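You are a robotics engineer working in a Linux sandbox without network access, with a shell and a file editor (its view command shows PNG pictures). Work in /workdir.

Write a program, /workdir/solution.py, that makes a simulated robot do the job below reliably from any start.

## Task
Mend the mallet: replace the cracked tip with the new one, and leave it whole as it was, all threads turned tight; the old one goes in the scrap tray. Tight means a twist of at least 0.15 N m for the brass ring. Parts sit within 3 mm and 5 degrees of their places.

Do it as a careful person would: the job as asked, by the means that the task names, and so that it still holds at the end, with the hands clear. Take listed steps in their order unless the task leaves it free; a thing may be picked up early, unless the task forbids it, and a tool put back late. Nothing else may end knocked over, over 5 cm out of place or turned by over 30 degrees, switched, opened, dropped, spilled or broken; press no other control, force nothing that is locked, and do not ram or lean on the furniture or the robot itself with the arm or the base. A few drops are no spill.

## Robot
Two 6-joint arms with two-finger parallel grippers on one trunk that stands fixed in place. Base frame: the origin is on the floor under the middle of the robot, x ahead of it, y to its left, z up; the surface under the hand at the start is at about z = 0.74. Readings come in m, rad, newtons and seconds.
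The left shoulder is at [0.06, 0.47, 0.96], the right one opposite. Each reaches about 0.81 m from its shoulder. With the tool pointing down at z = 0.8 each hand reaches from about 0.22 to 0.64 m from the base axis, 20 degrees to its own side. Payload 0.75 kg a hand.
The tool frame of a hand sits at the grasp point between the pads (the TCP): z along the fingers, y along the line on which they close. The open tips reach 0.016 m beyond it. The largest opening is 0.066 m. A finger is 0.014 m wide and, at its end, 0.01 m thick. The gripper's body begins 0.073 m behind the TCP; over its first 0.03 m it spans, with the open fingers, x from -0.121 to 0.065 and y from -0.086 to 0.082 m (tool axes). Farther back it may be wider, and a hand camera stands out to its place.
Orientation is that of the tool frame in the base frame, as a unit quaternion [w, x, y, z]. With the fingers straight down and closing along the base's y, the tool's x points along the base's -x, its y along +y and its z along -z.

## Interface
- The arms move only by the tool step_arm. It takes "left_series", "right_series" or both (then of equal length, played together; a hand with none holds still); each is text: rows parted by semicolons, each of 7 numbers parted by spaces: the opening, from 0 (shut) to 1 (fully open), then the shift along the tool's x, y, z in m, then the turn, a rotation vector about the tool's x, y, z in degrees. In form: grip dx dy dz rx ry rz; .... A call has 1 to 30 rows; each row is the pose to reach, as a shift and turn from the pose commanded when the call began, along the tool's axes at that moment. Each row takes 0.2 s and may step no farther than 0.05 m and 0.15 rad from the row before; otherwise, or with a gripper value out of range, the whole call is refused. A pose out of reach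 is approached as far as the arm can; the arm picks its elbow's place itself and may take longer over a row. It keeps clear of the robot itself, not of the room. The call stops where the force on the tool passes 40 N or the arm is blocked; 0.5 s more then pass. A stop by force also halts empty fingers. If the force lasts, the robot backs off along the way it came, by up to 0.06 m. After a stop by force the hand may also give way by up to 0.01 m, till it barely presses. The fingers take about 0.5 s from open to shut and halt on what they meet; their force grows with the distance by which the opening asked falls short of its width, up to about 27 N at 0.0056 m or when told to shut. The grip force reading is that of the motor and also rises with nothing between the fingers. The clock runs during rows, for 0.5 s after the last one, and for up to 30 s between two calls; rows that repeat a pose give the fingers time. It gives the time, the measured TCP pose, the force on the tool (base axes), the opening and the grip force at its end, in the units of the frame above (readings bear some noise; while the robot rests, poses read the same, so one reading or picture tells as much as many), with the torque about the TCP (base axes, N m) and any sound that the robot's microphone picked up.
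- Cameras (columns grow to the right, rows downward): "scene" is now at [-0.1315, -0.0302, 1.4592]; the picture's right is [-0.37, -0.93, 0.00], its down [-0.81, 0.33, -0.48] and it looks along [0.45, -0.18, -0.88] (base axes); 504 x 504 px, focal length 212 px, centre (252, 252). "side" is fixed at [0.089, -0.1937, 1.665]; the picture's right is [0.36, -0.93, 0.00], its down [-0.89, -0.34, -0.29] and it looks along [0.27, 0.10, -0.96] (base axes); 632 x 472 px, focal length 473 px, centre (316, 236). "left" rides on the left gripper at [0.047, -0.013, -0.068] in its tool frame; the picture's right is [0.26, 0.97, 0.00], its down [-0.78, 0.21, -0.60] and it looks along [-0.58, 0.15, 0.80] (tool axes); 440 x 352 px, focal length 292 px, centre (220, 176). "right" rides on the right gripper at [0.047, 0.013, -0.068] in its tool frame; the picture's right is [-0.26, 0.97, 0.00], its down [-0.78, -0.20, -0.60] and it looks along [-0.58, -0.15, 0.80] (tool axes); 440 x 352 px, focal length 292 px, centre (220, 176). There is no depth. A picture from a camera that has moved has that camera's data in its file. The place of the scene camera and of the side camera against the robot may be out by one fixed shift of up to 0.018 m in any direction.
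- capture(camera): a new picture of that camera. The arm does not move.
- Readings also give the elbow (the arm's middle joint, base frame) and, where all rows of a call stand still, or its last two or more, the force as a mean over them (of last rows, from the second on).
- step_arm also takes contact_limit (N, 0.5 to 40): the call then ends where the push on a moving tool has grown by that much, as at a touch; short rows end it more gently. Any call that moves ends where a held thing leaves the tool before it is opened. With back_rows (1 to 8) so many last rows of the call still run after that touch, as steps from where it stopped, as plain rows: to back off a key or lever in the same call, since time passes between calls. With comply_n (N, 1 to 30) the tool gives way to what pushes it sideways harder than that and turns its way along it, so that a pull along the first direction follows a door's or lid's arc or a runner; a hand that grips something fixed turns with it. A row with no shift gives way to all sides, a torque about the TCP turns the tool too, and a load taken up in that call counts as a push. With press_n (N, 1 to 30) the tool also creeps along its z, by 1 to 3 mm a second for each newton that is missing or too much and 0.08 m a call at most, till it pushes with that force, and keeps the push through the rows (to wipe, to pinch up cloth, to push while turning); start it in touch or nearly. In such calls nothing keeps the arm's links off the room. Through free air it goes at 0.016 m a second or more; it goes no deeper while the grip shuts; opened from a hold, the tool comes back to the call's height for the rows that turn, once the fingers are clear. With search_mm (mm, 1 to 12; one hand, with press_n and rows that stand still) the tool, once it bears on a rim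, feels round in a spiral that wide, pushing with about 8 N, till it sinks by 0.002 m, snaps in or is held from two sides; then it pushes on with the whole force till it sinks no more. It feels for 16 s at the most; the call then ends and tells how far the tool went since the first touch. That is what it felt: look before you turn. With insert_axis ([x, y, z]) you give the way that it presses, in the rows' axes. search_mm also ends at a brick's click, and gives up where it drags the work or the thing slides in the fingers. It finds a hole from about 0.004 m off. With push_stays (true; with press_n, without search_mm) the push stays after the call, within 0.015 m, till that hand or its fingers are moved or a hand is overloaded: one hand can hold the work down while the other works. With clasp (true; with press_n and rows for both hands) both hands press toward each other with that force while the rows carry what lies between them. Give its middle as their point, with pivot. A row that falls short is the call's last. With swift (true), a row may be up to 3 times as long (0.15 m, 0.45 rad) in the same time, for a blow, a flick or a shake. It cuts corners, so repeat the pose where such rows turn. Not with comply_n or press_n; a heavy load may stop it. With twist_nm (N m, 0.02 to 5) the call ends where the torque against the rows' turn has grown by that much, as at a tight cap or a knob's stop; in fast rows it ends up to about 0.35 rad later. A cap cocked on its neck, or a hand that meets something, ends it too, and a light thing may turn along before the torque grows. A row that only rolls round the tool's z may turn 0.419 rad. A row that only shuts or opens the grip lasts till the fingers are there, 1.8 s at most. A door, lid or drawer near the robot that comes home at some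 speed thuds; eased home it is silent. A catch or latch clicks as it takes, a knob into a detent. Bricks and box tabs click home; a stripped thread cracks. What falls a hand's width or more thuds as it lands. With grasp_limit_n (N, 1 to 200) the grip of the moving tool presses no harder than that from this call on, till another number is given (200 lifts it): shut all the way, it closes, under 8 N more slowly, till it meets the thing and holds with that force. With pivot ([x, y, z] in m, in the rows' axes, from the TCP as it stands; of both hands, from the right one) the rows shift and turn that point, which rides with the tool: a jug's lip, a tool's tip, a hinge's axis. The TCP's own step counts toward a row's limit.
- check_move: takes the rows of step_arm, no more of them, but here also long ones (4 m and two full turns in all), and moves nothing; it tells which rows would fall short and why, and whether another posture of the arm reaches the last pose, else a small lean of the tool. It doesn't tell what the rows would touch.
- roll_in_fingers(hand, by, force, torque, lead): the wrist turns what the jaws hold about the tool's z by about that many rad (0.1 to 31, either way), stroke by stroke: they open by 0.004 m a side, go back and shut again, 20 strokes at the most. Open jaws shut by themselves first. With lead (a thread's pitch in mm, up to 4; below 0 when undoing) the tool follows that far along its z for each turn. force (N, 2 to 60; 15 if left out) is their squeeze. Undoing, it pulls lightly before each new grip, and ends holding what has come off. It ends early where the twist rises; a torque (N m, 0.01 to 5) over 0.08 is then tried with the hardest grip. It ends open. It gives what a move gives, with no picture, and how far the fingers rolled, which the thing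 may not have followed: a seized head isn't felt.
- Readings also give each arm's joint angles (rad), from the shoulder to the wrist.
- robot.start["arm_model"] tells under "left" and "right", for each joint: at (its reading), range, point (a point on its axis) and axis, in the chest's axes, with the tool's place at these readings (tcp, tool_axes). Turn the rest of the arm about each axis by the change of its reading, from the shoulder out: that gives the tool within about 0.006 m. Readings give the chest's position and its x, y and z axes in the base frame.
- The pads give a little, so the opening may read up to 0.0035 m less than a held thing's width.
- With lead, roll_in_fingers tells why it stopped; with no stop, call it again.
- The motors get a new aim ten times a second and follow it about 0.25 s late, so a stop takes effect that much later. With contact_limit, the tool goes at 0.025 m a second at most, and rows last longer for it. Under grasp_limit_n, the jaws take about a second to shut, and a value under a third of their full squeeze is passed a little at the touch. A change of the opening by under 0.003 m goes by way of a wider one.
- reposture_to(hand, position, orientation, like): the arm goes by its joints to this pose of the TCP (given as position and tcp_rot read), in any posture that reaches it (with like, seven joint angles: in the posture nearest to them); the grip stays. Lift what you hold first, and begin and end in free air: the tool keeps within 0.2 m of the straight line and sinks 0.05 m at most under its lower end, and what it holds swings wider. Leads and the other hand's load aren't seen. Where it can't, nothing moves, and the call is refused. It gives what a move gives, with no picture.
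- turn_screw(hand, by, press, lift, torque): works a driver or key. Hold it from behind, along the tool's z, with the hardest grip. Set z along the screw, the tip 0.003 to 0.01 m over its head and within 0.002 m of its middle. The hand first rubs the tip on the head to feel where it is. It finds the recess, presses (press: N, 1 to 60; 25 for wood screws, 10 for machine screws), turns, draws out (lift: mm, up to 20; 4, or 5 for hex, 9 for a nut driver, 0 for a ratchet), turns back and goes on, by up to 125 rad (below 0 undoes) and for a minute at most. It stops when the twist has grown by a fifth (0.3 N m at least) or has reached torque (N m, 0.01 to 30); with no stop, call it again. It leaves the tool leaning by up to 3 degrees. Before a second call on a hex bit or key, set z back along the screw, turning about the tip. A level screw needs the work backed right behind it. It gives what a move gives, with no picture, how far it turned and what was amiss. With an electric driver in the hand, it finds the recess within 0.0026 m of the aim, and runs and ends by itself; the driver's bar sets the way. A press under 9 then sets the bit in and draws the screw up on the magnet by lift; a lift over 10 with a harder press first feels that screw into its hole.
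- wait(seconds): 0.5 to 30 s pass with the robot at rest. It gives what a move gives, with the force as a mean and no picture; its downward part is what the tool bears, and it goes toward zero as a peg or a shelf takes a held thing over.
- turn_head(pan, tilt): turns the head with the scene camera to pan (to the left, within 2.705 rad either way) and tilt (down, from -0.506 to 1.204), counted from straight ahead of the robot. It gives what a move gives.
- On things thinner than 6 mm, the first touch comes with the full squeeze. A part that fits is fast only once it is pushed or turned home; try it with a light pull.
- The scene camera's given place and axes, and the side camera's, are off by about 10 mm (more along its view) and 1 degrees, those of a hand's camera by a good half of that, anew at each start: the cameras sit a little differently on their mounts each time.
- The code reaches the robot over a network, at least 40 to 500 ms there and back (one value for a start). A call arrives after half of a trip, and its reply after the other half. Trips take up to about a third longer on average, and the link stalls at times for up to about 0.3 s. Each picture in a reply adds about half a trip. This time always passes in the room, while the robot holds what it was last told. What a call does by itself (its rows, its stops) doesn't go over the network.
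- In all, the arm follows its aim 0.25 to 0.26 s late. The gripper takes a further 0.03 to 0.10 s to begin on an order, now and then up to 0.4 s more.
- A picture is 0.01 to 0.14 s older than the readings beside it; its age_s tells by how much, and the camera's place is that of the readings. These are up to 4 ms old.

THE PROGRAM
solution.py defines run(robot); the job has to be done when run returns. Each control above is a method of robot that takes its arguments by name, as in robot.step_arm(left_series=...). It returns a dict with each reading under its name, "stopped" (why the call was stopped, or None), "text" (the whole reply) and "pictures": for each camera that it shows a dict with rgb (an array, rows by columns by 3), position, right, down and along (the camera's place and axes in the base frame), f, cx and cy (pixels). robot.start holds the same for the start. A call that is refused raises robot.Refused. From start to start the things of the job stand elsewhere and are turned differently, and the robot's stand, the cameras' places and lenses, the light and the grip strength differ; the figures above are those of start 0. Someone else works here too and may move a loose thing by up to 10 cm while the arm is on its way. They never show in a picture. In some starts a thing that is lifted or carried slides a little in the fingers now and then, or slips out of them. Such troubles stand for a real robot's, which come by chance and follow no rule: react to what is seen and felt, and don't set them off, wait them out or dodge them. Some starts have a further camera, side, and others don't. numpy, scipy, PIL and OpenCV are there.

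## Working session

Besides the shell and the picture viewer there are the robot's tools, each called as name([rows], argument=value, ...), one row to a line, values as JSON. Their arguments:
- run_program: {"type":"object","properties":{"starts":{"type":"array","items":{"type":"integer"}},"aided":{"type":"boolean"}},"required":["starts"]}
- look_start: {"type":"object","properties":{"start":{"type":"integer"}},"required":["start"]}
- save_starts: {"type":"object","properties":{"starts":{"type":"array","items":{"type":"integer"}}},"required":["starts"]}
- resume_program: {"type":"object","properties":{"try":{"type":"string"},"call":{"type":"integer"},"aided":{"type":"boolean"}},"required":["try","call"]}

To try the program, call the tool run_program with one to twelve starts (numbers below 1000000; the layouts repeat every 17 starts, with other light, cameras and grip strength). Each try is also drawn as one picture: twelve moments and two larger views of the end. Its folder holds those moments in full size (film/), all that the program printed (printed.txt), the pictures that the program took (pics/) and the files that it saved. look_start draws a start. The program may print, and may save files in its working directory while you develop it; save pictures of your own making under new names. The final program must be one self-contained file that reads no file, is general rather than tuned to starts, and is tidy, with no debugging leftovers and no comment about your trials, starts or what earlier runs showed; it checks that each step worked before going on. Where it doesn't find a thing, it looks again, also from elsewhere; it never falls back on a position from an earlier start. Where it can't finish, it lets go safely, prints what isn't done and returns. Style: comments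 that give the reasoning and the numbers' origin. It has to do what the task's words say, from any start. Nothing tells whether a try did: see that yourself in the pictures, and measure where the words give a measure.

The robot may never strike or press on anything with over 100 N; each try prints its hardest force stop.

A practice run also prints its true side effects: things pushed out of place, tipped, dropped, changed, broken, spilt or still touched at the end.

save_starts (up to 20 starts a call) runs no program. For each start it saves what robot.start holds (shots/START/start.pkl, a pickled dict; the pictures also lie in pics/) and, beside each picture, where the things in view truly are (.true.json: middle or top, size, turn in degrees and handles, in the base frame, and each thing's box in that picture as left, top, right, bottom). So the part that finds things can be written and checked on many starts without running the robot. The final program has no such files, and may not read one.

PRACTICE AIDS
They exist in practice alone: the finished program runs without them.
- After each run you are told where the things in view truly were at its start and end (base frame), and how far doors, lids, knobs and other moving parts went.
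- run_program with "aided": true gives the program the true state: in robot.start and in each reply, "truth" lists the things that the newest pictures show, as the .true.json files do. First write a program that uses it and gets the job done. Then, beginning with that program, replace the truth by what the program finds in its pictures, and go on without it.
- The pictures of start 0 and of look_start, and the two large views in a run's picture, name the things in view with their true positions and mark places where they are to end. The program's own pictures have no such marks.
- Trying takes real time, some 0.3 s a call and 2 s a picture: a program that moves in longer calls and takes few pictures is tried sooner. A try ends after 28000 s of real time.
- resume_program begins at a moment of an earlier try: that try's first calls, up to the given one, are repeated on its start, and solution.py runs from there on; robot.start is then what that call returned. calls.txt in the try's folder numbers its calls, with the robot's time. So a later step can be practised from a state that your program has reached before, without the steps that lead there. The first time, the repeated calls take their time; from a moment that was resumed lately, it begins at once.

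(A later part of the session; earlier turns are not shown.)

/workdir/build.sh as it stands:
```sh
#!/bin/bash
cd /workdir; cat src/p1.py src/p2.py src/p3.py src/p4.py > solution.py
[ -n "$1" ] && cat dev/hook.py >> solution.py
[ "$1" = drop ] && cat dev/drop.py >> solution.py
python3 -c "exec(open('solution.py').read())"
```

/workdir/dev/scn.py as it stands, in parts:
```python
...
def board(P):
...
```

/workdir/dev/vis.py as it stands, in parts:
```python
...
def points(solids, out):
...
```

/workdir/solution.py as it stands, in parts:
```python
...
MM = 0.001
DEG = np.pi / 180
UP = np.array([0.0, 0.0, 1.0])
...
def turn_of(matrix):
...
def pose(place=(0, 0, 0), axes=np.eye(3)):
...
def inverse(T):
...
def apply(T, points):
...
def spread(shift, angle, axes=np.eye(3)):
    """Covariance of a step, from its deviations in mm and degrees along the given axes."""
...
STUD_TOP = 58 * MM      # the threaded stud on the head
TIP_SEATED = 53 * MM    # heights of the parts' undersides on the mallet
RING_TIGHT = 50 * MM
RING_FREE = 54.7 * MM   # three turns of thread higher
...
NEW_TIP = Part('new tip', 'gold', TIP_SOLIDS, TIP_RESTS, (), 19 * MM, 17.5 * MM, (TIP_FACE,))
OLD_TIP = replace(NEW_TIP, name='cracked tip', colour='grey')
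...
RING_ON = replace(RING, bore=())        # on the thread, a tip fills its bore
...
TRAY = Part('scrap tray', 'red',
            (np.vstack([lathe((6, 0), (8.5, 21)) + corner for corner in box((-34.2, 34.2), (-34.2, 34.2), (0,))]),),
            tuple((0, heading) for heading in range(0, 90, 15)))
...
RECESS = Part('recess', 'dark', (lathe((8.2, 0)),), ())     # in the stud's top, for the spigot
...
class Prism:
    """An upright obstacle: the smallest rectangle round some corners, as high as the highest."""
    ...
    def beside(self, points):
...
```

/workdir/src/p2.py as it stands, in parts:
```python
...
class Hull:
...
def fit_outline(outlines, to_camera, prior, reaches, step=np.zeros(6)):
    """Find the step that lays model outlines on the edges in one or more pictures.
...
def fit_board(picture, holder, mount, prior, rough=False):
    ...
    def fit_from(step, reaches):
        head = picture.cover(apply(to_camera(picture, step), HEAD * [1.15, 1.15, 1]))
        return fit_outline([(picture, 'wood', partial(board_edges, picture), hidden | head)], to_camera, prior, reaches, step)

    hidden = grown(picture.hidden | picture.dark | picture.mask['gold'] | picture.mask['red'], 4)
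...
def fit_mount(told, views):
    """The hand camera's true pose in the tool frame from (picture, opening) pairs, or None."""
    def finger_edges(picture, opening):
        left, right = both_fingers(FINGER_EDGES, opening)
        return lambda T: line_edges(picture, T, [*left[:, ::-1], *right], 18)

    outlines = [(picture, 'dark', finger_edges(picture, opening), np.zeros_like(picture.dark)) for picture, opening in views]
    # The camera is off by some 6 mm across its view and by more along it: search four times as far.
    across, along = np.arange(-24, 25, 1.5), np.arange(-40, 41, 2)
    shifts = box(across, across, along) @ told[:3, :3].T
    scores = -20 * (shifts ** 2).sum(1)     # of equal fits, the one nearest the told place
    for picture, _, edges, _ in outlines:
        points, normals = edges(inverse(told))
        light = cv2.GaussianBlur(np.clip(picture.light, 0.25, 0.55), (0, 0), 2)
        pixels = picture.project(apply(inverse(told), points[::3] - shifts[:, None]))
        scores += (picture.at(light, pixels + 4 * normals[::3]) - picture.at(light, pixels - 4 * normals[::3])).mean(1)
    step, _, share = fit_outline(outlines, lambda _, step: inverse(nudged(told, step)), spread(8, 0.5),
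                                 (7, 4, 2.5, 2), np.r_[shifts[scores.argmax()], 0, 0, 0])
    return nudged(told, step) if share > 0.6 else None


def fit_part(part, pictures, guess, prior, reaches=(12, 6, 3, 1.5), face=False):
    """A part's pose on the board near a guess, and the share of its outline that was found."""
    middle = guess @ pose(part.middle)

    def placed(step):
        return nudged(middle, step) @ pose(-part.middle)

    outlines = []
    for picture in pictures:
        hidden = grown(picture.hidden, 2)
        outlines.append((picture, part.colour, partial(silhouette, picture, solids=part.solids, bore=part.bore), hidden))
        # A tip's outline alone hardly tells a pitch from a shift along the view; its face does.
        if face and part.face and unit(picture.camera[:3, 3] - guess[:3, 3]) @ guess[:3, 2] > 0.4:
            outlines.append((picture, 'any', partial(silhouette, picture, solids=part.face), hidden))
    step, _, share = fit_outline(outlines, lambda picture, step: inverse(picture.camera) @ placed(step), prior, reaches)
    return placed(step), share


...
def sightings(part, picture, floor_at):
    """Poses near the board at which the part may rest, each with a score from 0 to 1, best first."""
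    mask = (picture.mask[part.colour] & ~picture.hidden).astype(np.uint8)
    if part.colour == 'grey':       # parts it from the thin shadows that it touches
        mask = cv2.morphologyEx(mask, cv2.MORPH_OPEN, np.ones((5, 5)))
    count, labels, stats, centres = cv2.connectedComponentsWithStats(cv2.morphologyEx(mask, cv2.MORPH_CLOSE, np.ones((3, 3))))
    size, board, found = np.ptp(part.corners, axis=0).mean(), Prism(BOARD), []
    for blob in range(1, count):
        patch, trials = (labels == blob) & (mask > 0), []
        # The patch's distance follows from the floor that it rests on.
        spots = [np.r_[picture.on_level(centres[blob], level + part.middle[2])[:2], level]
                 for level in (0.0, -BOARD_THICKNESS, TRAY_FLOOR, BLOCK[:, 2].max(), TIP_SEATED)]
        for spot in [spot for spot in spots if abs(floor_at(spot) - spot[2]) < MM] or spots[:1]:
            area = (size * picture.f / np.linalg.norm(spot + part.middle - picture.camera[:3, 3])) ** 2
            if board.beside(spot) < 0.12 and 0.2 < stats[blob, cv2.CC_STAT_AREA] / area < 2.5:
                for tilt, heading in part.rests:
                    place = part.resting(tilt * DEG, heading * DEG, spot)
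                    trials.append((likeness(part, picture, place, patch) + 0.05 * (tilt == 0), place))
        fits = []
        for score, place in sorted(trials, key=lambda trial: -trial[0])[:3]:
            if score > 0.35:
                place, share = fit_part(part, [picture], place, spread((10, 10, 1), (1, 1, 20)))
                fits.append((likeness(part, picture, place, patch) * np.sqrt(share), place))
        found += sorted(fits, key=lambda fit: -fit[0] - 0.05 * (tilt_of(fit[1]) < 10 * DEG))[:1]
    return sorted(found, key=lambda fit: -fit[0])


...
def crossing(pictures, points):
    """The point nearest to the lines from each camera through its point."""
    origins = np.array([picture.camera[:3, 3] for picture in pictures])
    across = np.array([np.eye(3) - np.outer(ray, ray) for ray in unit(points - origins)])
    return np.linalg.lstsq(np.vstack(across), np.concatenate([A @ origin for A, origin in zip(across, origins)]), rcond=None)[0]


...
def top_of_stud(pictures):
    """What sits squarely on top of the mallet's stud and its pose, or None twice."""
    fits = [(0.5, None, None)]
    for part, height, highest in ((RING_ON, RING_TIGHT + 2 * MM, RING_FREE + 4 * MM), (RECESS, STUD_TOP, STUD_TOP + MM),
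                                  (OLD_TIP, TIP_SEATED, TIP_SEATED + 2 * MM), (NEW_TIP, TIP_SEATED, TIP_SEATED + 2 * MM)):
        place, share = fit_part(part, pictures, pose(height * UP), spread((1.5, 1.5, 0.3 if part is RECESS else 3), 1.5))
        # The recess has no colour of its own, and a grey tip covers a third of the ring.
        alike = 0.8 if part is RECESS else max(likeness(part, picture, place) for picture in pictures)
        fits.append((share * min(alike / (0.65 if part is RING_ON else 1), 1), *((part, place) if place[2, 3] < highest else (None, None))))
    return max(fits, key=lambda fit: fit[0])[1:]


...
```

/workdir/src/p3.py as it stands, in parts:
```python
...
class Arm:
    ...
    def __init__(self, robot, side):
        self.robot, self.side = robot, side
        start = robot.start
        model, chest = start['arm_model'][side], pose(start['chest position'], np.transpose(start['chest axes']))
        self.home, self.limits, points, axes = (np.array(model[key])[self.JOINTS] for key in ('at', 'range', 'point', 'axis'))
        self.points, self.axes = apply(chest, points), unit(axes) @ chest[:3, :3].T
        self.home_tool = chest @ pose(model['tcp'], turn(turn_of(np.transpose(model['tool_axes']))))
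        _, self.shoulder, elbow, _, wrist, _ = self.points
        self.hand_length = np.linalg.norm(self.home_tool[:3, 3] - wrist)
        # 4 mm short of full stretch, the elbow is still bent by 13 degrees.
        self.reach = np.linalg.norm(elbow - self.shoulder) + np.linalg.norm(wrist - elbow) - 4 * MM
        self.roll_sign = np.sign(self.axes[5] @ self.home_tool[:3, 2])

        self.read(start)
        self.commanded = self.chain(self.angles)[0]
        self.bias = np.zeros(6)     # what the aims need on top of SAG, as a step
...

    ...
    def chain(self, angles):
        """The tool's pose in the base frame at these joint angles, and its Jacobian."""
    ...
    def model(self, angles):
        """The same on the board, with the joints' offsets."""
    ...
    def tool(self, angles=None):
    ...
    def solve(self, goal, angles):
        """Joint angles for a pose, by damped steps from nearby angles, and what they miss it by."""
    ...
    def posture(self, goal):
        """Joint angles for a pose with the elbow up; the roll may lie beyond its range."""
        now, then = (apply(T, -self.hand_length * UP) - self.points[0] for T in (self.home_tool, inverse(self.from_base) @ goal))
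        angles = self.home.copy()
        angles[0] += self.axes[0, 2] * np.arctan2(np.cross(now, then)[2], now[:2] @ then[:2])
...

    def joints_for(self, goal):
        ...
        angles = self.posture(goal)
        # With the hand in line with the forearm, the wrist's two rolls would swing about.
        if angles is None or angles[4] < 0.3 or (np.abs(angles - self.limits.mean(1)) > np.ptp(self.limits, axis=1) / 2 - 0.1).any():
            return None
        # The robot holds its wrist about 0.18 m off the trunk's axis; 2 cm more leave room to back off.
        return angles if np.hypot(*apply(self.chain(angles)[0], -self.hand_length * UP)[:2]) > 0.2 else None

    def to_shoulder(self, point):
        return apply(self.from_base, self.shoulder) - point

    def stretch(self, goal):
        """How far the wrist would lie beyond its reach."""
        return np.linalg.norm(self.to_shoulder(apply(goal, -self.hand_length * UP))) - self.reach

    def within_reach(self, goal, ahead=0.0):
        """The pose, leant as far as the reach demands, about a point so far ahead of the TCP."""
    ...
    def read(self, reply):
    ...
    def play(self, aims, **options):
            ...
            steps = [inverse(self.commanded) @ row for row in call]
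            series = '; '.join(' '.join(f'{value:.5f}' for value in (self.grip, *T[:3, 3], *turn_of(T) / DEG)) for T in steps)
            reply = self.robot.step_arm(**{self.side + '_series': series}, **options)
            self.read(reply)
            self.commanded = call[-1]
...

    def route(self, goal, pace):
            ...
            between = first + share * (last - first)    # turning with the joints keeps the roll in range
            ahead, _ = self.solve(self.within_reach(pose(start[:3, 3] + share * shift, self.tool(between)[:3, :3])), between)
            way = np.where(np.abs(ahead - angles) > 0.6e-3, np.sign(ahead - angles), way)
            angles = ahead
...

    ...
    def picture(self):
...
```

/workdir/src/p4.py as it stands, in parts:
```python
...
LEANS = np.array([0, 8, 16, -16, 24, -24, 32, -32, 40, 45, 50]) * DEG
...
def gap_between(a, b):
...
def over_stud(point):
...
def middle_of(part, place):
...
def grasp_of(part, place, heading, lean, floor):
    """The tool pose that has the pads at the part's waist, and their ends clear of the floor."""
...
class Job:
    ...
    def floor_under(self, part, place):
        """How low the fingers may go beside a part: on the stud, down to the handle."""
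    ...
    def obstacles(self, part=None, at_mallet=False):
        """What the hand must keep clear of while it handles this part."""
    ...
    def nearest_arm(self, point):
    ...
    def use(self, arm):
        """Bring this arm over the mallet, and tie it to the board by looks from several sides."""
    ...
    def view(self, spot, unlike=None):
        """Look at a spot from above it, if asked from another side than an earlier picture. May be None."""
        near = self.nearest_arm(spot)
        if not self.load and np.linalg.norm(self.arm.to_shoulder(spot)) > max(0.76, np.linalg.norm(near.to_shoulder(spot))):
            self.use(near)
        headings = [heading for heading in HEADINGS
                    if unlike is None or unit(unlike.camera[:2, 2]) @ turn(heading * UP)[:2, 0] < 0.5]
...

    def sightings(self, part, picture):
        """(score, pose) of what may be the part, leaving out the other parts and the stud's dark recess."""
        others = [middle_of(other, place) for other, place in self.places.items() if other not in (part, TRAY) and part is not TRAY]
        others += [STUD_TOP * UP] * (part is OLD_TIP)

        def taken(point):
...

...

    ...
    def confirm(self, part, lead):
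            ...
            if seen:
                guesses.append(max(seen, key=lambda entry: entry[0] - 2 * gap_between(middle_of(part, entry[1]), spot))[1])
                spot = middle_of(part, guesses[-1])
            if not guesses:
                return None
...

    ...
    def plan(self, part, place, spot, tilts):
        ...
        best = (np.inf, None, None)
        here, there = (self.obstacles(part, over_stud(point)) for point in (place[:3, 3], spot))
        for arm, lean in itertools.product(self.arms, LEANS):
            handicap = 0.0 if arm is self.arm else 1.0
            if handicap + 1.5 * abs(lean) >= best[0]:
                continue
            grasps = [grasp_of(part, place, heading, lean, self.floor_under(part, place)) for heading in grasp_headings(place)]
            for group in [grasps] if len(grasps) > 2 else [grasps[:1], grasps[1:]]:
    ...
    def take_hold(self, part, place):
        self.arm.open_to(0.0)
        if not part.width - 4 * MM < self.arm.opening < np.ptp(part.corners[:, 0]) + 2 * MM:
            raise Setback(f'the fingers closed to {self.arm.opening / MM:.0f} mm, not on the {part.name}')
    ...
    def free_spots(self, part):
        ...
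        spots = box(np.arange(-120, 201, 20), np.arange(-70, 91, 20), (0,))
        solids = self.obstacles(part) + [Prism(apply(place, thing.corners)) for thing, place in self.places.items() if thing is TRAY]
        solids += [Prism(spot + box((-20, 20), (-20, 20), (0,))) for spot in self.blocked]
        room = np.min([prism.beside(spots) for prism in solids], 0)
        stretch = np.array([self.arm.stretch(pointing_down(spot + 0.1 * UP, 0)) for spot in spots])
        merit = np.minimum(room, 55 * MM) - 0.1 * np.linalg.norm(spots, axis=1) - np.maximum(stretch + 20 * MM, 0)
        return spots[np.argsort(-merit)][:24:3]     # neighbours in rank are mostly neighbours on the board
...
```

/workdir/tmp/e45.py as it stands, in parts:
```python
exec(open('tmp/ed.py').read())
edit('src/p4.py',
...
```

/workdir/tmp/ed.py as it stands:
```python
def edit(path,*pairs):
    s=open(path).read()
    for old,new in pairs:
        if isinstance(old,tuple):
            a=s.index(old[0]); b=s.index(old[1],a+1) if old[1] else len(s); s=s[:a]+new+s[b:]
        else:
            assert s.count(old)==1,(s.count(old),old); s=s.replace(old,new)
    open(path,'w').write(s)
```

```bash
cd /workdir; cat > tmp/e46.py <<'EOF'
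exec(open('tmp/ed.py').read())
edit('src/p2.py',
("""        return fit_outline([(picture, 'wood', partial(board_edges, picture), hidden | head)], to_camera, prior, reaches, step)
""","""        outline = (picture, 'wood', partial(board_edges, picture), hidden | head)
        return fit_outline([outline], to_camera, prior, reaches, step)
"""),
("""    outlines = [(picture, 'dark', finger_edges(picture, opening), np.zeros_like(picture.dark)) for picture, opening in views]
""","""    outlines = [(picture, 'dark', finger_edges(picture, opening), picture.hidden) for picture, opening in views]
"""),
("""        outlines.append((picture, part.colour, partial(silhouette, picture, solids=part.solids, bore=part.bore), hidden))
""","""        edges = partial(silhouette, picture, solids=part.solids, bore=part.bore)
        outlines.append((picture, part.colour, edges, hidden))
"""),
("""    count, labels, stats, centres = cv2.connectedComponentsWithStats(cv2.morphologyEx(mask, cv2.MORPH_CLOSE, np.ones((3, 3))))
""","""    joined = cv2.morphologyEx(mask, cv2.MORPH_CLOSE, np.ones((3, 3)))
    count, labels, stats, centres = cv2.connectedComponentsWithStats(joined)
"""),
("""            if board.beside(spot) < 0.12 and 0.2 < stats[blob, cv2.CC_STAT_AREA] / area < 2.5:
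""","""            # A thing may have been moved 10 cm off the board; a finger may hide most of its patch.
            if board.beside(spot) < 0.12 and 0.2 < stats[blob, cv2.CC_STAT_AREA] / area < 2.5:
"""),
("""    return np.linalg.lstsq(np.vstack(across), np.concatenate([A @ origin for A, origin in zip(across, origins)]), rcond=None)[0]
""","""    offsets = np.concatenate([A @ origin for A, origin in zip(across, origins)])
    return np.linalg.lstsq(np.vstack(across), offsets, rcond=None)[0]
"""),
("""    for part, height, highest in ((RING_ON, RING_TIGHT + 2 * MM, RING_FREE + 4 * MM), (RECESS, STUD_TOP, STUD_TOP + MM),
                                  (OLD_TIP, TIP_SEATED, TIP_SEATED + 2 * MM), (NEW_TIP, TIP_SEATED, TIP_SEATED + 2 * MM)):
        place, share = fit_part(part, pictures, pose(height * UP), spread((1.5, 1.5, 0.3 if part is RECESS else 3), 1.5))
""","""    # Each with its likely height, and the greatest at which it still sits in its place.
    for part, height, highest in ((RING_ON, RING_TIGHT + 2 * MM, RING_FREE + 4 * MM),
                                  (RECESS, STUD_TOP, STUD_TOP + MM),
                                  (OLD_TIP, TIP_SEATED, TIP_SEATED + 2 * MM),
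                                  (NEW_TIP, TIP_SEATED, TIP_SEATED + 2 * MM)):
        prior = spread((1.5, 1.5, 0.3 if part is RECESS else 3), 1.5)       # the head has 1 mm of play in the block
        place, share = fit_part(part, pictures, pose(height * UP), prior)
"""),
("""        fits.append((share * min(alike / (0.65 if part is RING_ON else 1), 1), *((part, place) if place[2, 3] < highest else (None, None))))
""","""        score = share * min(alike / (0.65 if part is RING_ON else 1), 1)
        fits.append((score, part, place) if place[2, 3] < highest else (score, None, None))
"""))
edit('src/p3.py',
("""        self.home, self.limits, points, axes = (np.array(model[key])[self.JOINTS] for key in ('at', 'range', 'point', 'axis'))
""","""        self.home, self.limits, points, axes = (np.array(model[key])[self.JOINTS]
                                                for key in ('at', 'range', 'point', 'axis'))
"""),
("""        now, then = (apply(T, -self.hand_length * UP) - self.points[0] for T in (self.home_tool, inverse(self.from_base) @ goal))
""","""        now, then = (self.wrist(T) - self.points[0] for T in (self.home_tool, inverse(self.from_base) @ goal))
"""),
("""        # With the hand in line with the forearm, the wrist's two rolls would swing about.
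        if angles is None or angles[4] < 0.3 or (np.abs(angles - self.limits.mean(1)) > np.ptp(self.limits, axis=1) / 2 - 0.1).any():
            return None
""","""        # With the hand in line with the forearm, the wrist's two rolls would swing about.
        if angles is None or angles[4] < 0.3:
            return None
        if min((angles - self.limits[:, 0]).min(), (self.limits[:, 1] - angles).min()) < 0.1:
            return None
"""),
("np.hypot(*apply(self.chain(angles)[0], -self.hand_length * UP)[:2]) > 0.2","np.hypot(*self.wrist(self.chain(angles)[0])[:2]) > 0.2"),
("""    def to_shoulder(self, point):""","""    def wrist(self, tool):
        return apply(tool, -self.hand_length * UP)

    def to_shoulder(self, point):"""),
("self.to_shoulder(apply(goal, -self.hand_length * UP))","self.to_shoulder(self.wrist(goal))"),
("""            series = '; '.join(' '.join(f'{value:.5f}' for value in (self.grip, *T[:3, 3], *turn_of(T) / DEG)) for T in steps)
""","""            series = '; '.join(' '.join(f'{value:.5f}' for value in (self.grip, *T[:3, 3], *turn_of(T) / DEG))
                               for T in steps)
"""),
("""            ahead, _ = self.solve(self.within_reach(pose(start[:3, 3] + share * shift, self.tool(between)[:3, :3])), between)
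""","""            on_line = pose(start[:3, 3] + share * shift, self.tool(between)[:3, :3])
            ahead, _ = self.solve(self.within_reach(on_line), between)
"""))
edit('src/p4.py',
("""        near = self.nearest_arm(spot)
        if not self.load and np.linalg.norm(self.arm.to_shoulder(spot)) > max(0.76, np.linalg.norm(near.to_shoulder(spot))):
            self.use(near)
""","""        if not self.load and np.linalg.norm(self.arm.to_shoulder(spot)) > 0.76:     # it would be seen too aslant
            self.use(self.nearest_arm(spot))
"""),
("""        others = [middle_of(other, place) for other, place in self.places.items() if other not in (part, TRAY) and part is not TRAY]
""","""        others = [middle_of(other, place) for other, place in self.places.items()
                  if other not in (part, TRAY) and part is not TRAY]
"""),
("""                guesses.append(max(seen, key=lambda entry: entry[0] - 2 * gap_between(middle_of(part, entry[1]), spot))[1])
                spot = middle_of(part, guesses[-1])
""","""                _, guess = max(seen, key=lambda entry: entry[0] - 2 * gap_between(middle_of(part, entry[1]), spot))
                guesses.append(guess)
                spot = middle_of(part, guess)
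"""),
("""        here, there = (self.obstacles(part, over_stud(point)) for point in (place[:3, 3], spot))
        for arm, lean in itertools.product(self.arms, LEANS):
            handicap = 0.0 if arm is self.arm else 1.0
""","""        here, there = (self.obstacles(part, over_stud(point)) for point in (place[:3, 3], spot))
        floor = self.floor_under(part, place)
        for arm, lean in itertools.product(self.arms, LEANS):
            handicap = 0.0 if arm is self.arm else 1.0      # a change of arms counts like a lean of 40 degrees
"""),
("grasp_of(part, place, heading, lean, self.floor_under(part, place)) for heading","grasp_of(part, place, heading, lean, floor) for heading"),
("""        solids = self.obstacles(part) + [Prism(apply(place, thing.corners)) for thing, place in self.places.items() if thing is TRAY]
""","""        solids = self.obstacles(part)
        if TRAY in self.places:     # its inside too
            solids.append(Prism(apply(self.places[TRAY], TRAY.corners)))
"""),
("""        merit = np.minimum(room, 55 * MM)""","""        # The open fingers reach 45 mm to each side; 55 mm of room is all that is needed.
        merit = np.minimum(room, 55 * MM)"""),
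("""        if not part.width - 4 * MM < self.arm.opening <""","""        # The pads give: the opening may read 3.5 mm less than the width.
        if not part.width - 4 * MM < self.arm.opening <"""),
)
EOF
python3 tmp/e46.py; ./build.sh; awk 'length>120' solution.py; python3 tmp/t5.py 2>&1 | tail -2; grep -n "picture.hidden" src/p3.py; sed -n 1,20p solution.py
```

```text
           ^^^^^^^^^^^^^^
AttributeError: 'Job' object has no attribute 'ways_to_draw'
261:            picture.hidden |= picture.cover(apply(inverse(self.mount), finger))
"""Mend the mallet: unscrew the brass ring, put the cracked tip in the scrap tray, seat the new
tip and screw the ring tight over it.

The arms' readings are off by millimetres and degrees, and the parts fit within about 1 mm. So the
hand camera is tied to the fingers and to the work board by fitting their outlines, and all work
is planned in the board's frame: origin on the board under the mallet's head, x along the handle,
z up. Sizes are those of the things themselves, measured by their outlines in the hand camera.

Fits are scored from 0 to 1, by the share of an outline that lies on edges and by the overlap with
a colour. A true fit gives 0.8 or more, about 0.6 where glare or a finger spoils a part of it, and
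a false one under 0.4; the thresholds lie in between.
"""
import itertools
from contextlib import suppress
from dataclasses import dataclass, replace
from functools import partial

import cv2
import numpy as np
from scipy.spatial.transform import Rotation
```

run_program(starts=[412,413,414,415,416,417,418,419,420,421,422,423])

```text
start 412: the program ran to its end; ended at 679 s after 313 calls; force stops 0; side effects: none; picture: runs/036_start412/film.png
truly, at the start (base frame, m): tip middle [0.528, -0.083, 0.76], turned 28.0 degrees; brass ring middle [0.46, -0.03, 0.805], turned -90.0 degrees; cracked tip middle [0.46, -0.03, 0.813], turned -90.0 degrees; scrap tray top [0.419, 0.051, 0.752], turned 89.0 degrees; mallet middle [0.46, -0.117, 0.777], turned -90.0 degrees; mallet work board middle [0.48, -0.07, 0.765], turned -90.0 degrees; scrap tray middle [0.419, 0.051, 0.759], turned 89.0 degrees
truly, at the end (base frame, m): tip middle [0.46, -0.028, 0.813], turned 12.0 degrees; brass ring middle [0.46, -0.029, 0.805], turned -91.0 degrees; cracked tip middle [0.428, 0.053, 0.764], turned -119.0 degrees; scrap tray top [0.419, 0.052, 0.752], turned 89.0 degrees; folded yellow t-shirt middle [0.47, -0.555, 0.771], turned -89.0 degrees; black two-by-four brick middle [0.374, 0.562, 0.746], turned -90.0 degrees; folded yellow t-shirt middle [0.48, -0.551, 0.75], turned -91.0 degrees; black two-by-four brick middle [0.424, 0.564, 0.746], turned 88.0 degrees; black two-by-four brick middle [0.47, 0.529, 0.746], turned -88.0 degrees; black two-by-six brick middle [0.374, 0.638, 0.746], turned 92.0 degrees; black two-by-four brick middle [0.476, 0.595, 0.746], turned 86.0 degrees; black two-by-six brick middle [0.424, 0.641, 0.746], turned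 -91.0 degrees; mallet middle [0.46, -0.115, 0.777], turned -90.0 degrees
Setback: the brass ring is not where it was.
Setback: the right arm was stopped: stopped in row 7 (right hand): the held thing left the tool; the commanded pose is now the measured one.
The mallet is mended; the ring bore a twist of 0.55 N m by the reading.

start 413: the program ran to its end; ended at 603 s after 270 calls; force stops 0; side effects: none; picture: runs/036_start413/film.png
truly, at the start (base frame, m): tip middle [0.458, -0.025, 0.76], turned -27.0 degrees; brass ring middle [0.41, 0.02, 0.805], turned -90.0 degrees; cracked tip middle [0.41, 0.02, 0.813], turned -90.0 degrees; scrap tray top [0.322, -0.035, 0.752], turned 6.0 degrees; mallet middle [0.41, -0.067, 0.777], turned -90.0 degrees; scrap tray middle [0.322, -0.035, 0.759], turned 6.0 degrees; mallet work board middle [0.43, -0.02, 0.765], turned -90.0 degrees
truly, at the end (base frame, m): tip middle [0.409, 0.02, 0.813], turned -71.0 degrees; brass ring middle [0.409, 0.02, 0.805], turned -66.0 degrees; cracked tip middle [0.329, -0.038, 0.764], turned -55.0 degrees; scrap tray top [0.321, -0.035, 0.752], turned 7.0 degrees; folded yellow t-shirt middle [0.42, -0.505, 0.771], turned -89.0 degrees; folded yellow t-shirt middle [0.43, -0.5, 0.75], turned -91.0 degrees; black two-by-four brick middle [0.42, 0.579, 0.746], turned -88.0 degrees; black two-by-four brick middle [0.323, 0.612, 0.746], turned -90.0 degrees; black two-by-four brick middle [0.374, 0.614, 0.746], turned 88.0 degrees; black two-by-four brick middle [0.425, 0.645, 0.746], turned 86.0 degrees
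The mallet is mended; the ring bore a twist of 0.49 N m by the reading.

start 414: the program ran to its end; ended at 553 s after 262 calls; force stops 0; side effects: none; picture: runs/036_start414/film.png
truly, at the start (base frame, m): tip middle [0.32, 0.079, 0.76], turned 15.0 degrees; brass ring middle [0.276, 0.233, 0.805], turned -45.0 degrees; cracked tip middle [0.276, 0.233, 0.813], turned -45.0 degrees; scrap tray top [0.226, 0.315, 0.752], turned -128.0 degrees; mallet leaflet middle [0.506, 0.465, 0.873], turned -53.0 degrees; scrap tray middle [0.226, 0.315, 0.759], turned -128.0 degrees; mallet middle [0.337, 0.172, 0.777], turned -45.0 degrees; mallet work board middle [0.318, 0.219, 0.765], turned -45.0 degrees
truly, at the end (base frame, m): tip middle [0.277, 0.232, 0.813], turned -74.0 degrees; brass ring middle [0.277, 0.233, 0.805], turned 76.0 degrees; cracked tip middle [0.235, 0.316, 0.764], turned 10.0 degrees; scrap tray top [0.227, 0.315, 0.752], turned -127.0 degrees; mallet leaflet middle [0.506, 0.465, 0.873], turned -53.0 degrees; scrap tray middle [0.227, 0.315, 0.759], turned -127.0 degrees; mallet middle [0.338, 0.172, 0.777], turned -45.0 degrees; mallet work board middle [0.319, 0.219, 0.765], turned -45.0 degrees
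The mallet is mended; the ring bore a twist of 0.50 N m by the reading.

start 415: the program ran to its end; ended at 530 s after 255 calls; force stops 0; side effects: none; picture: runs/036_start415/film.png
truly, at the start (base frame, m): tip middle [0.417, -0.062, 0.76], turned 16.0 degrees; brass ring middle [0.46, 0.07, 0.805], turned -90.0 degrees; cracked tip middle [0.46, 0.07, 0.813], turned -90.0 degrees; scrap tray top [0.517, 0.152, 0.752], turned -173.0 degrees; mallet middle [0.46, -0.017, 0.777], turned -90.0 degrees; mallet work board middle [0.48, 0.03, 0.765], turned -90.0 degrees; scrap tray middle [0.517, 0.152, 0.759], turned -173.0 degrees; folded yellow t-shirt middle [0.47, -0.455, 0.771], turned -89.0 degrees; folded yellow t-shirt middle [0.48, -0.451, 0.75], turned -91.0 degrees
truly, at the end (base frame, m): tip middle [0.459, 0.068, 0.813], turned -28.0 degrees; brass ring middle [0.46, 0.069, 0.805], turned -81.0 degrees; cracked tip middle [0.522, 0.149, 0.764], turned -37.0 degrees; scrap tray top [0.516, 0.151, 0.752], turned -173.0 degrees; folded yellow t-shirt middle [0.47, -0.455, 0.771], turned -89.0 degrees; folded yellow t-shirt middle [0.48, -0.451, 0.75], turned -91.0 degrees; black two-by-four brick middle [0.374, 0.662, 0.746], turned -90.0 degrees; black two-by-four brick middle [0.47, 0.629, 0.746], turned -88.0 degrees; black two-by-four brick middle [0.424, 0.664, 0.746], turned 88.0 degrees; scrap tray middle [0.516, 0.151, 0.759], turned -173.0 degrees
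The mallet is mended; the ring bore a twist of 0.56 N m by the reading.

start 416: the program ran to its end; ended at 677 s after 321 calls; force stops 0; side effects: none; picture: runs/036_start416/film.png
truly, at the start (base frame, m): tip middle [0.526, -0.034, 0.76], turned 138.0 degrees; brass ring middle [0.46, -0.03, 0.805], turned -90.0 degrees; cracked tip middle [0.46, -0.03, 0.813], turned -90.0 degrees; scrap tray top [0.386, 0.012, 0.752], turned -88.0 degrees; mallet middle [0.46, -0.117, 0.777], turned -90.0 degrees; mallet work board middle [0.48, -0.07, 0.765], turned -90.0 degrees; scrap tray middle [0.386, 0.012, 0.759], turned -88.0 degrees; mallet leaflet middle [0.769, -0.111, 0.873], turned -93.0 degrees; folded yellow t-shirt middle [0.47, -0.554, 0.771], turned -89.0 degrees; folded yellow t-shirt middle [0.48, -0.55, 0.75], turned -91.0 degrees
truly, at the end (base frame, m): tip middle [0.46, -0.029, 0.813], turned 136.0 degrees; brass ring middle [0.46, -0.029, 0.805], turned -76.0 degrees; cracked tip middle [0.396, 0.017, 0.764], turned -139.0 degrees; scrap tray top [0.385, 0.013, 0.752], turned -88.0 degrees; folded yellow t-shirt middle [0.47, -0.554, 0.771], turned -89.0 degrees; black two-by-four brick middle [0.373, 0.562, 0.746], turned -90.0 degrees; black two-by-four brick middle [0.424, 0.564, 0.746], turned 88.0 degrees; black two-by-four brick middle [0.47, 0.529, 0.746], turned -88.0 degrees; folded yellow t-shirt middle [0.48, -0.55, 0.75], turned -91.0 degrees; black two-by-six brick middle [0.374, 0.638, 0.746], turned 92.0 degrees; black two-by-four brick middle [0.475, 0.595, 0.746], turned 86.0 degrees; black two-by-six brick middle [0.424, 0.641, 0.746], turned -91.0 degrees; mallet middle [0.46, -0.116,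 0.777], turned -90.0 degrees
Setback: the right hand stays 5 mm off its place.
The mallet is mended; the ring bore a twist of 0.60 N m by the reading.

start 417: the program ran to its end; ended at 561 s after 290 calls; force stops 0; side effects: none; picture: runs/036_start417/film.png
truly, at the start (base frame, m): tip middle [0.302, -0.046, 0.76], turned -59.0 degrees; brass ring middle [0.41, 0.02, 0.805], turned -90.0 degrees; cracked tip middle [0.41, 0.02, 0.813], turned -90.0 degrees; scrap tray top [0.39, 0.13, 0.752], turned -90.0 degrees; mallet middle [0.41, -0.067, 0.777], turned -90.0 degrees; mallet work board middle [0.43, -0.02, 0.765], turned -90.0 degrees; scrap tray middle [0.39, 0.13, 0.759], turned -90.0 degrees
truly, at the end (base frame, m): tip middle [0.411, 0.02, 0.813], turned -104.0 degrees; brass ring middle [0.411, 0.02, 0.805], turned -103.0 degrees; cracked tip middle [0.397, 0.13, 0.764], turned -25.0 degrees; scrap tray top [0.39, 0.13, 0.752], turned -90.0 degrees; folded yellow t-shirt middle [0.42, -0.505, 0.771], turned -89.0 degrees; folded yellow t-shirt middle [0.43, -0.5, 0.75], turned -91.0 degrees; black two-by-four brick middle [0.42, 0.579, 0.746], turned -88.0 degrees; black two-by-four brick middle [0.323, 0.612, 0.746], turned -90.0 degrees; black two-by-four brick middle [0.374, 0.614, 0.746], turned 88.0 degrees; scrap tray middle [0.39, 0.13, 0.759], turned -90.0 degrees; black two-by-four brick middle [0.425, 0.645, 0.746], turned 86.0 degrees; black two-by-six brick middle [0.324, 0.688, 0.746], turned 92.0 degrees; black two-by-six brick middle [0.374, 0.691, 0.746], turned -91.0 degrees
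Setback: the brass ring is not where it was.
The mallet is mended; the ring bore a twist of 0.52 N m by the reading.

start 418: the program ran to its end; ended at 689 s after 301 calls; force stops 0; side effects: none; picture: runs/036_start418/film.png
truly, at the start (base frame, m): tip middle [0.471, -0.06, 0.76], turned -59.0 degrees; brass ring middle [0.41, 0.02, 0.805], turned -90.0 degrees; cracked tip middle [0.41, 0.02, 0.813], turned -90.0 degrees; scrap tray top [0.494, 0.069, 0.752], turned -7.0 degrees; mallet middle [0.41, -0.067, 0.777], turned -90.0 degrees; mallet work board middle [0.43, -0.02, 0.765], turned -90.0 degrees; scrap tray middle [0.494, 0.069, 0.759], turned -7.0 degrees
truly, at the end (base frame, m): tip middle [0.411, 0.017, 0.813], turned -89.0 degrees; brass ring middle [0.411, 0.018, 0.805], turned -66.0 degrees; cracked tip middle [0.502, 0.065, 0.764], turned -33.0 degrees; scrap tray top [0.495, 0.067, 0.752], turned -7.0 degrees; folded yellow t-shirt middle [0.42, -0.505, 0.771], turned -89.0 degrees; folded yellow t-shirt middle [0.43, -0.501, 0.75], turned -91.0 degrees; black two-by-four brick middle [0.42, 0.579, 0.746], turned -88.0 degrees; black two-by-four brick middle [0.324, 0.612, 0.746], turned -90.0 degrees; black two-by-four brick middle [0.374, 0.614, 0.746], turned 88.0 degrees; black two-by-four brick middle [0.426, 0.645, 0.746], turned 86.0 degrees; black two-by-six brick middle [0.324, 0.688, 0.746], turned 92.0 degrees; black two-by-six brick middle [0.374, 0.691, 0.746], turned -91.0 degrees
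Setback: the brass ring is not where it was.
The mallet is mended; the ring bore a twist of 0.47 N m by the reading.

start 419: the program ran to its end; ended at 569 s after 280 calls; force stops 0; side effects: none; picture: runs/036_start419/film.png
truly, at the start (base frame, m): tip middle [0.359, -0.108, 0.76], turned 99.0 degrees; brass ring middle [0.46, -0.03, 0.805], turned -90.0 degrees; cracked tip middle [0.46, -0.03, 0.813], turned -90.0 degrees; scrap tray top [0.487, 0.065, 0.752], turned 135.0 degrees; scrap tray middle [0.487, 0.065, 0.759], turned 135.0 degrees; mallet middle [0.46, -0.117, 0.777], turned -90.0 degrees; mallet work board middle [0.48, -0.07, 0.765], turned -90.0 degrees
truly, at the end (base frame, m): tip middle [0.46, -0.034, 0.813], turned 146.0 degrees; brass ring middle [0.46, -0.034, 0.805], turned -60.0 degrees; cracked tip middle [0.495, 0.061, 0.764], turned -10.0 degrees; scrap tray top [0.486, 0.062, 0.752], turned 135.0 degrees; folded yellow t-shirt middle [0.47, -0.555, 0.771], turned -89.0 degrees; black two-by-four brick middle [0.374, 0.562, 0.746], turned -90.0 degrees; black two-by-four brick middle [0.424, 0.564, 0.746], turned 88.0 degrees; black two-by-four brick middle [0.47, 0.529, 0.746], turned -88.0 degrees; folded yellow t-shirt middle [0.48, -0.551, 0.75], turned -91.0 degrees; black two-by-six brick middle [0.374, 0.638, 0.746], turned 92.0 degrees; black two-by-four brick middle [0.476, 0.595, 0.746], turned 86.0 degrees; black two-by-six brick middle [0.424, 0.641, 0.746], turned -91.0 degrees; mallet middle [0.46, -0.12, 0.777], turned -90.0 degrees
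The mallet is mended; the ring bore a twist of 0.49 N m by the reading.

start 420: the program ran to its end; ended at 522 s after 256 calls; force stops 0; side effects: none; picture: runs/036_start420/film.png
truly, at the start (base frame, m): tip middle [0.277, -0.103, 0.76], turned 81.0 degrees; brass ring middle [0.36, -0.13, 0.805], turned -90.0 degrees; cracked tip middle [0.36, -0.13, 0.813], turned -90.0 degrees; scrap tray top [0.34, -0.02, 0.752], turned -90.0 degrees; scrap tray middle [0.34, -0.02, 0.759], turned -90.0 degrees; mallet middle [0.36, -0.217, 0.777], turned -90.0 degrees; mallet work board middle [0.38, -0.17, 0.765], turned -90.0 degrees; mallet leaflet middle [0.699, -0.266, 0.873], turned -103.0 degrees; folded yellow t-shirt middle [0.37, -0.655, 0.771], turned -89.0 degrees
truly, at the end (base frame, m): tip middle [0.362, -0.131, 0.813], turned 52.0 degrees; brass ring middle [0.362, -0.131, 0.805], turned -58.0 degrees; cracked tip middle [0.347, -0.019, 0.764], turned 59.0 degrees; scrap tray top [0.341, -0.02, 0.752], turned -90.0 degrees; black two-by-four brick middle [0.37, 0.429, 0.746], turned -88.0 degrees; black two-by-four brick middle [0.324, 0.464, 0.746], turned 88.0 degrees; black two-by-four brick middle [0.274, 0.462, 0.746], turned -90.0 degrees; black two-by-four brick middle [0.376, 0.495, 0.746], turned 86.0 degrees; black two-by-six brick middle [0.324, 0.541, 0.746], turned -91.0 degrees; black two-by-six brick middle [0.274, 0.538, 0.746], turned 92.0 degrees; mallet middle [0.362, -0.217, 0.777], turned -90.0 degrees; yellow two-by-two brick middle [0.373, 0.553, 0.746], turned 95.0 degrees; folded yellow t-shirt middle [0.37, -0.655, 0.771], turned -89.0 degrees; mallet work board middle [0.381, -0.171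, 0.765], turned -90.0 degrees; folded yellow t-shirt middle [0.38, -0.651, 0.75], turned -91.0 degrees; white base plate middle [0.33, 0.679, 0.742], turned -88.0 degrees
The mallet is mended; the ring bore a twist of 0.50 N m by the reading.

start 421: the program ran to its end; ended at 509 s after 259 calls; force stops 0; side effects: none; picture: runs/036_start421/film.png
truly, at the start (base frame, m): tip middle [0.313, -0.058, 0.76], turned -85.0 degrees; brass ring middle [0.41, 0.02, 0.805], turned -90.0 degrees; cracked tip middle [0.41, 0.02, 0.813], turned -90.0 degrees; scrap tray top [0.431, 0.104, 0.752], turned -22.0 degrees; mallet middle [0.41, -0.067, 0.777], turned -90.0 degrees; mallet work board middle [0.43, -0.02, 0.765], turned -90.0 degrees; scrap tray middle [0.431, 0.104, 0.759], turned -22.0 degrees
truly, at the end (base frame, m): tip middle [0.411, 0.019, 0.813], turned -134.0 degrees; brass ring middle [0.411, 0.019, 0.805], turned -62.0 degrees; cracked tip middle [0.438, 0.102, 0.764], turned -5.0 degrees; scrap tray top [0.432, 0.104, 0.752], turned -22.0 degrees; folded yellow t-shirt middle [0.42, -0.505, 0.771], turned -89.0 degrees; folded yellow t-shirt middle [0.43, -0.501, 0.75], turned -91.0 degrees; black two-by-four brick middle [0.42, 0.579, 0.746], turned -88.0 degrees; black two-by-four brick middle [0.324, 0.612, 0.746], turned -90.0 degrees; black two-by-four brick middle [0.374, 0.614, 0.746], turned 88.0 degrees; black two-by-four brick middle [0.426, 0.645, 0.746], turned 86.0 degrees; black two-by-six brick middle [0.324, 0.688, 0.746], turned 92.0 degrees; black two-by-six brick middle [0.374, 0.691, 0.746], turned -91.0 degrees; scrap tray middle [0.432, 0.104, 0.759], turned -22.0 degrees; yellow two-by-two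 brick middle [0.423, 0.703, 0.746], turned 95.0 degrees
The mallet is mended; the ring bore a twist of 0.48 N m by the reading.

start 422: the program ran to its end; ended at 501 s after 267 calls; force stops 0; side effects: none; picture: runs/036_start422/film.png
truly, at the start (base frame, m): tip middle [0.332, -0.045, 0.76], turned -112.0 degrees; brass ring middle [0.41, -0.03, 0.805], turned -90.0 degrees; cracked tip middle [0.41, -0.03, 0.813], turned -90.0 degrees; scrap tray top [0.416, 0.057, 0.752], turned 76.0 degrees; scrap tray middle [0.416, 0.057, 0.759], turned 76.0 degrees; mallet middle [0.41, -0.117, 0.777], turned -90.0 degrees; mallet work board middle [0.43, -0.07, 0.765], turned -90.0 degrees
truly, at the end (base frame, m): tip middle [0.407, -0.031, 0.813], turned -68.0 degrees; brass ring middle [0.407, -0.032, 0.805], turned -62.0 degrees; cracked tip middle [0.421, 0.057, 0.764], turned -1.0 degrees; scrap tray top [0.413, 0.056, 0.752], turned 77.0 degrees; folded yellow t-shirt middle [0.42, -0.555, 0.771], turned -89.0 degrees; black two-by-four brick middle [0.324, 0.562, 0.746], turned -90.0 degrees; black two-by-four brick middle [0.42, 0.529, 0.746], turned -88.0 degrees; folded yellow t-shirt middle [0.43, -0.551, 0.75], turned -91.0 degrees; black two-by-four brick middle [0.374, 0.564, 0.746], turned 88.0 degrees; black two-by-four brick middle [0.426, 0.595, 0.746], turned 86.0 degrees; black two-by-six brick middle [0.324, 0.638, 0.746], turned 92.0 degrees; black two-by-six brick middle [0.374, 0.641, 0.746], turned -91.0 degrees; yellow two-by-two brick middle [0.423, 0.653, 0.746], turned 95.0 degrees; mallet middle [0.408, -0.118, 0.777], turned -89.0 degrees
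The mallet is mended; the ring bore a twist of 0.51 N m by the reading.

start 423: the program ran to its end; ended at 630 s after 297 calls; force stops 0; side effects: none; picture: runs/036_start423/film.png
truly, at the start (base frame, m): tip middle [0.272, -0.032, 0.751], turned -97.0 degrees; brass ring middle [0.41, 0.02, 0.805], turned -90.0 degrees; cracked tip middle [0.41, 0.02, 0.813], turned -90.0 degrees; scrap tray top [0.453, 0.104, 0.752], turned -19.0 degrees; mallet middle [0.41, -0.067, 0.777], turned -90.0 degrees; mallet work board middle [0.43, -0.02, 0.765], turned -90.0 degrees; scrap tray middle [0.453, 0.104, 0.759], turned -19.0 degrees; folded yellow t-shirt middle [0.42, -0.505, 0.771], turned -89.0 degrees; mallet leaflet middle [0.735, -0.029, 0.873], turned -93.0 degrees; folded yellow t-shirt middle [0.43, -0.501, 0.75], turned -91.0 degrees
truly, at the end (base frame, m): tip middle [0.41, 0.018, 0.813], turned 52.0 degrees; brass ring middle [0.41, 0.018, 0.805], turned -73.0 degrees; cracked tip middle [0.459, 0.101, 0.764], turned 171.0 degrees; scrap tray top [0.452, 0.103, 0.752], turned -19.0 degrees; folded yellow t-shirt middle [0.42, -0.505, 0.771], turned -89.0 degrees; folded yellow t-shirt middle [0.43, -0.501, 0.75], turned -91.0 degrees; black two-by-four brick middle [0.42, 0.579, 0.746], turned -88.0 degrees; black two-by-four brick middle [0.324, 0.612, 0.746], turned -90.0 degrees; black two-by-four brick middle [0.374, 0.614, 0.746], turned 88.0 degrees; black two-by-four brick middle [0.426, 0.645, 0.746], turned 86.0 degrees; black two-by-six brick middle [0.324, 0.688, 0.746], turned 92.0 degrees; black two-by-six brick middle [0.374, 0.691, 0.746], turned -91.0 degrees
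Setback: the left arm was stopped: stopped in row 7 (left hand): the held thing left the tool; the commanded pose is now the measured one.
The mallet is mended; the ring bore a twist of 0.47 N m by the reading.
```

View /workdir/runs/036_start416/film.png

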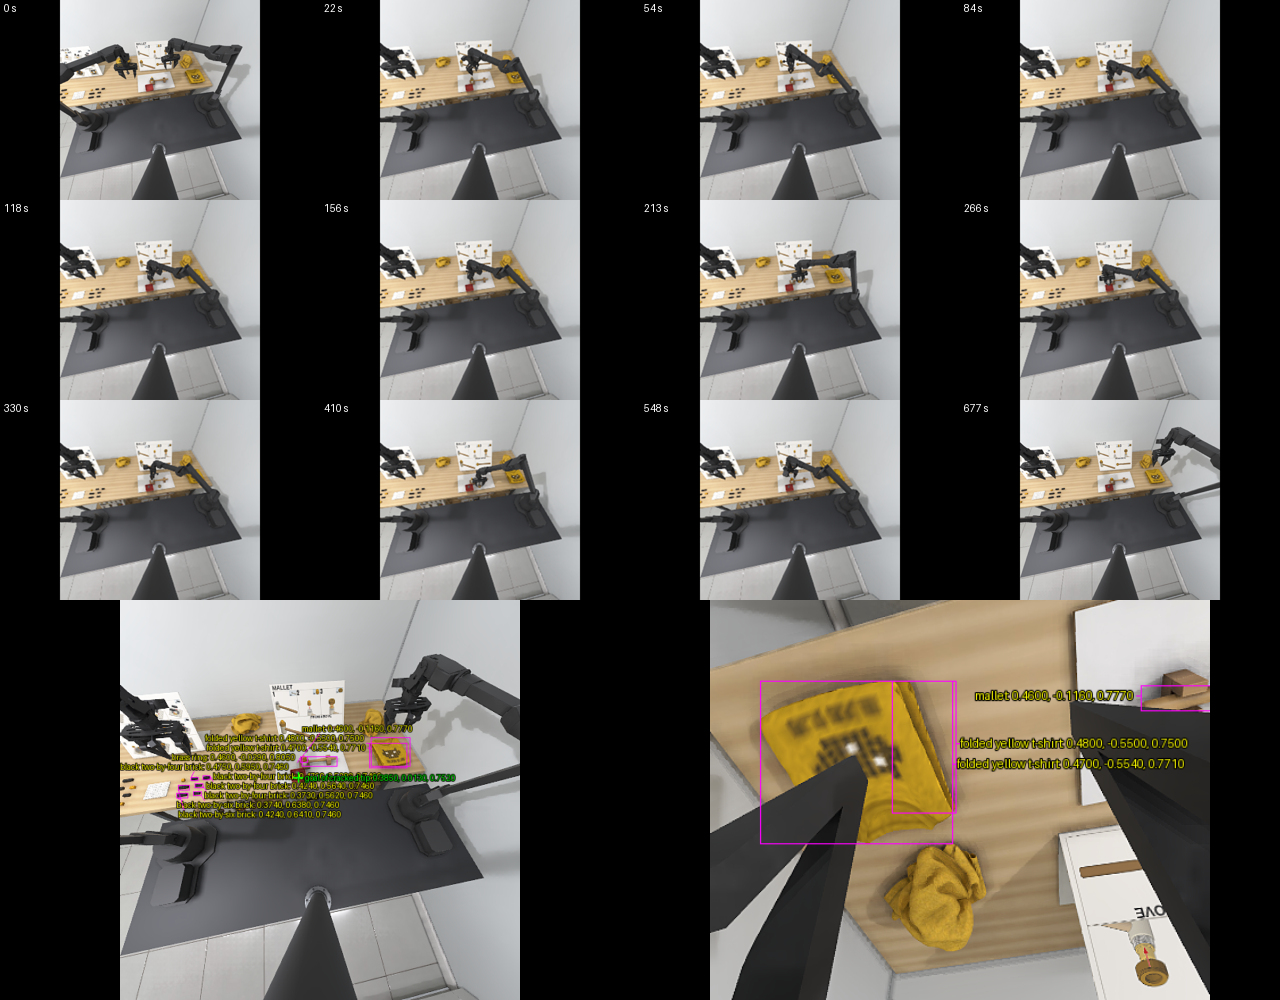

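```bash
cd /workdir; cp solution.py tmp/solution_036.py; for d in runs/035_*; do echo $(basename $d) $(grep "roll 0.02" $d/log.txt | tail -5 | awk '{print $7}'); done; head -3 runs/036_start416/calls.txt | cut -c1-200; grep -il "crack\b\|strip" runs/036_*/calls.txt | head; grep -h -o -i "sound[^;]*" runs/036_*/calls.txt | sort | uniq -c | head
```

```text
035_start400 -0.12 -0.39 -0.48
035_start401 -0.11 -0.14 -0.12 -0.03 -0.45
035_start402 -0.41 -0.41 -0.44 -0.43 -0.39
035_start403 -0.22 -0.23 -0.40 -0.35 -0.55
035_start404 -0.13 -0.13 -0.12 -0.27 -0.55
035_start405 -0.09 -0.09 -0.11 -0.44 -0.46
035_start406 -0.13 -0.36 -0.37 -0.47
035_start407 -0.11 -0.40 -0.49
035_start408 -0.14 -0.30 -0.61
035_start409 -0.06 -0.37 -0.41 -0.41 -0.46
035_start410 -0.20 0.03 -0.29 -0.40 -0.48
035_start411 0.03 -0.32 -0.52
1 1.4 s step_arm
2 4.5 s step_arm
3 6.0 s step_arm
```

```bash
cd /workdir; python3 - <<'EOF'
import glob,cv2,numpy as np
ims=[]
for d in sorted(glob.glob('runs/036_*')):
    f=sorted(glob.glob(d+'/pics/*.png'),key=lambda p:int(p.split('/')[-1].split('_')[0]))[-1]
    im=cv2.resize(cv2.imread(f),(330,264)); ims.append(cv2.putText(im,d[-3:],(4,16),0,.6,(0,0,255),2))
cv2.imwrite('tmp/m.png',np.vstack([np.hstack(ims[k:k+4]) for k in range(0,12,4)]))
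EOF
```

```text
(no output)
```

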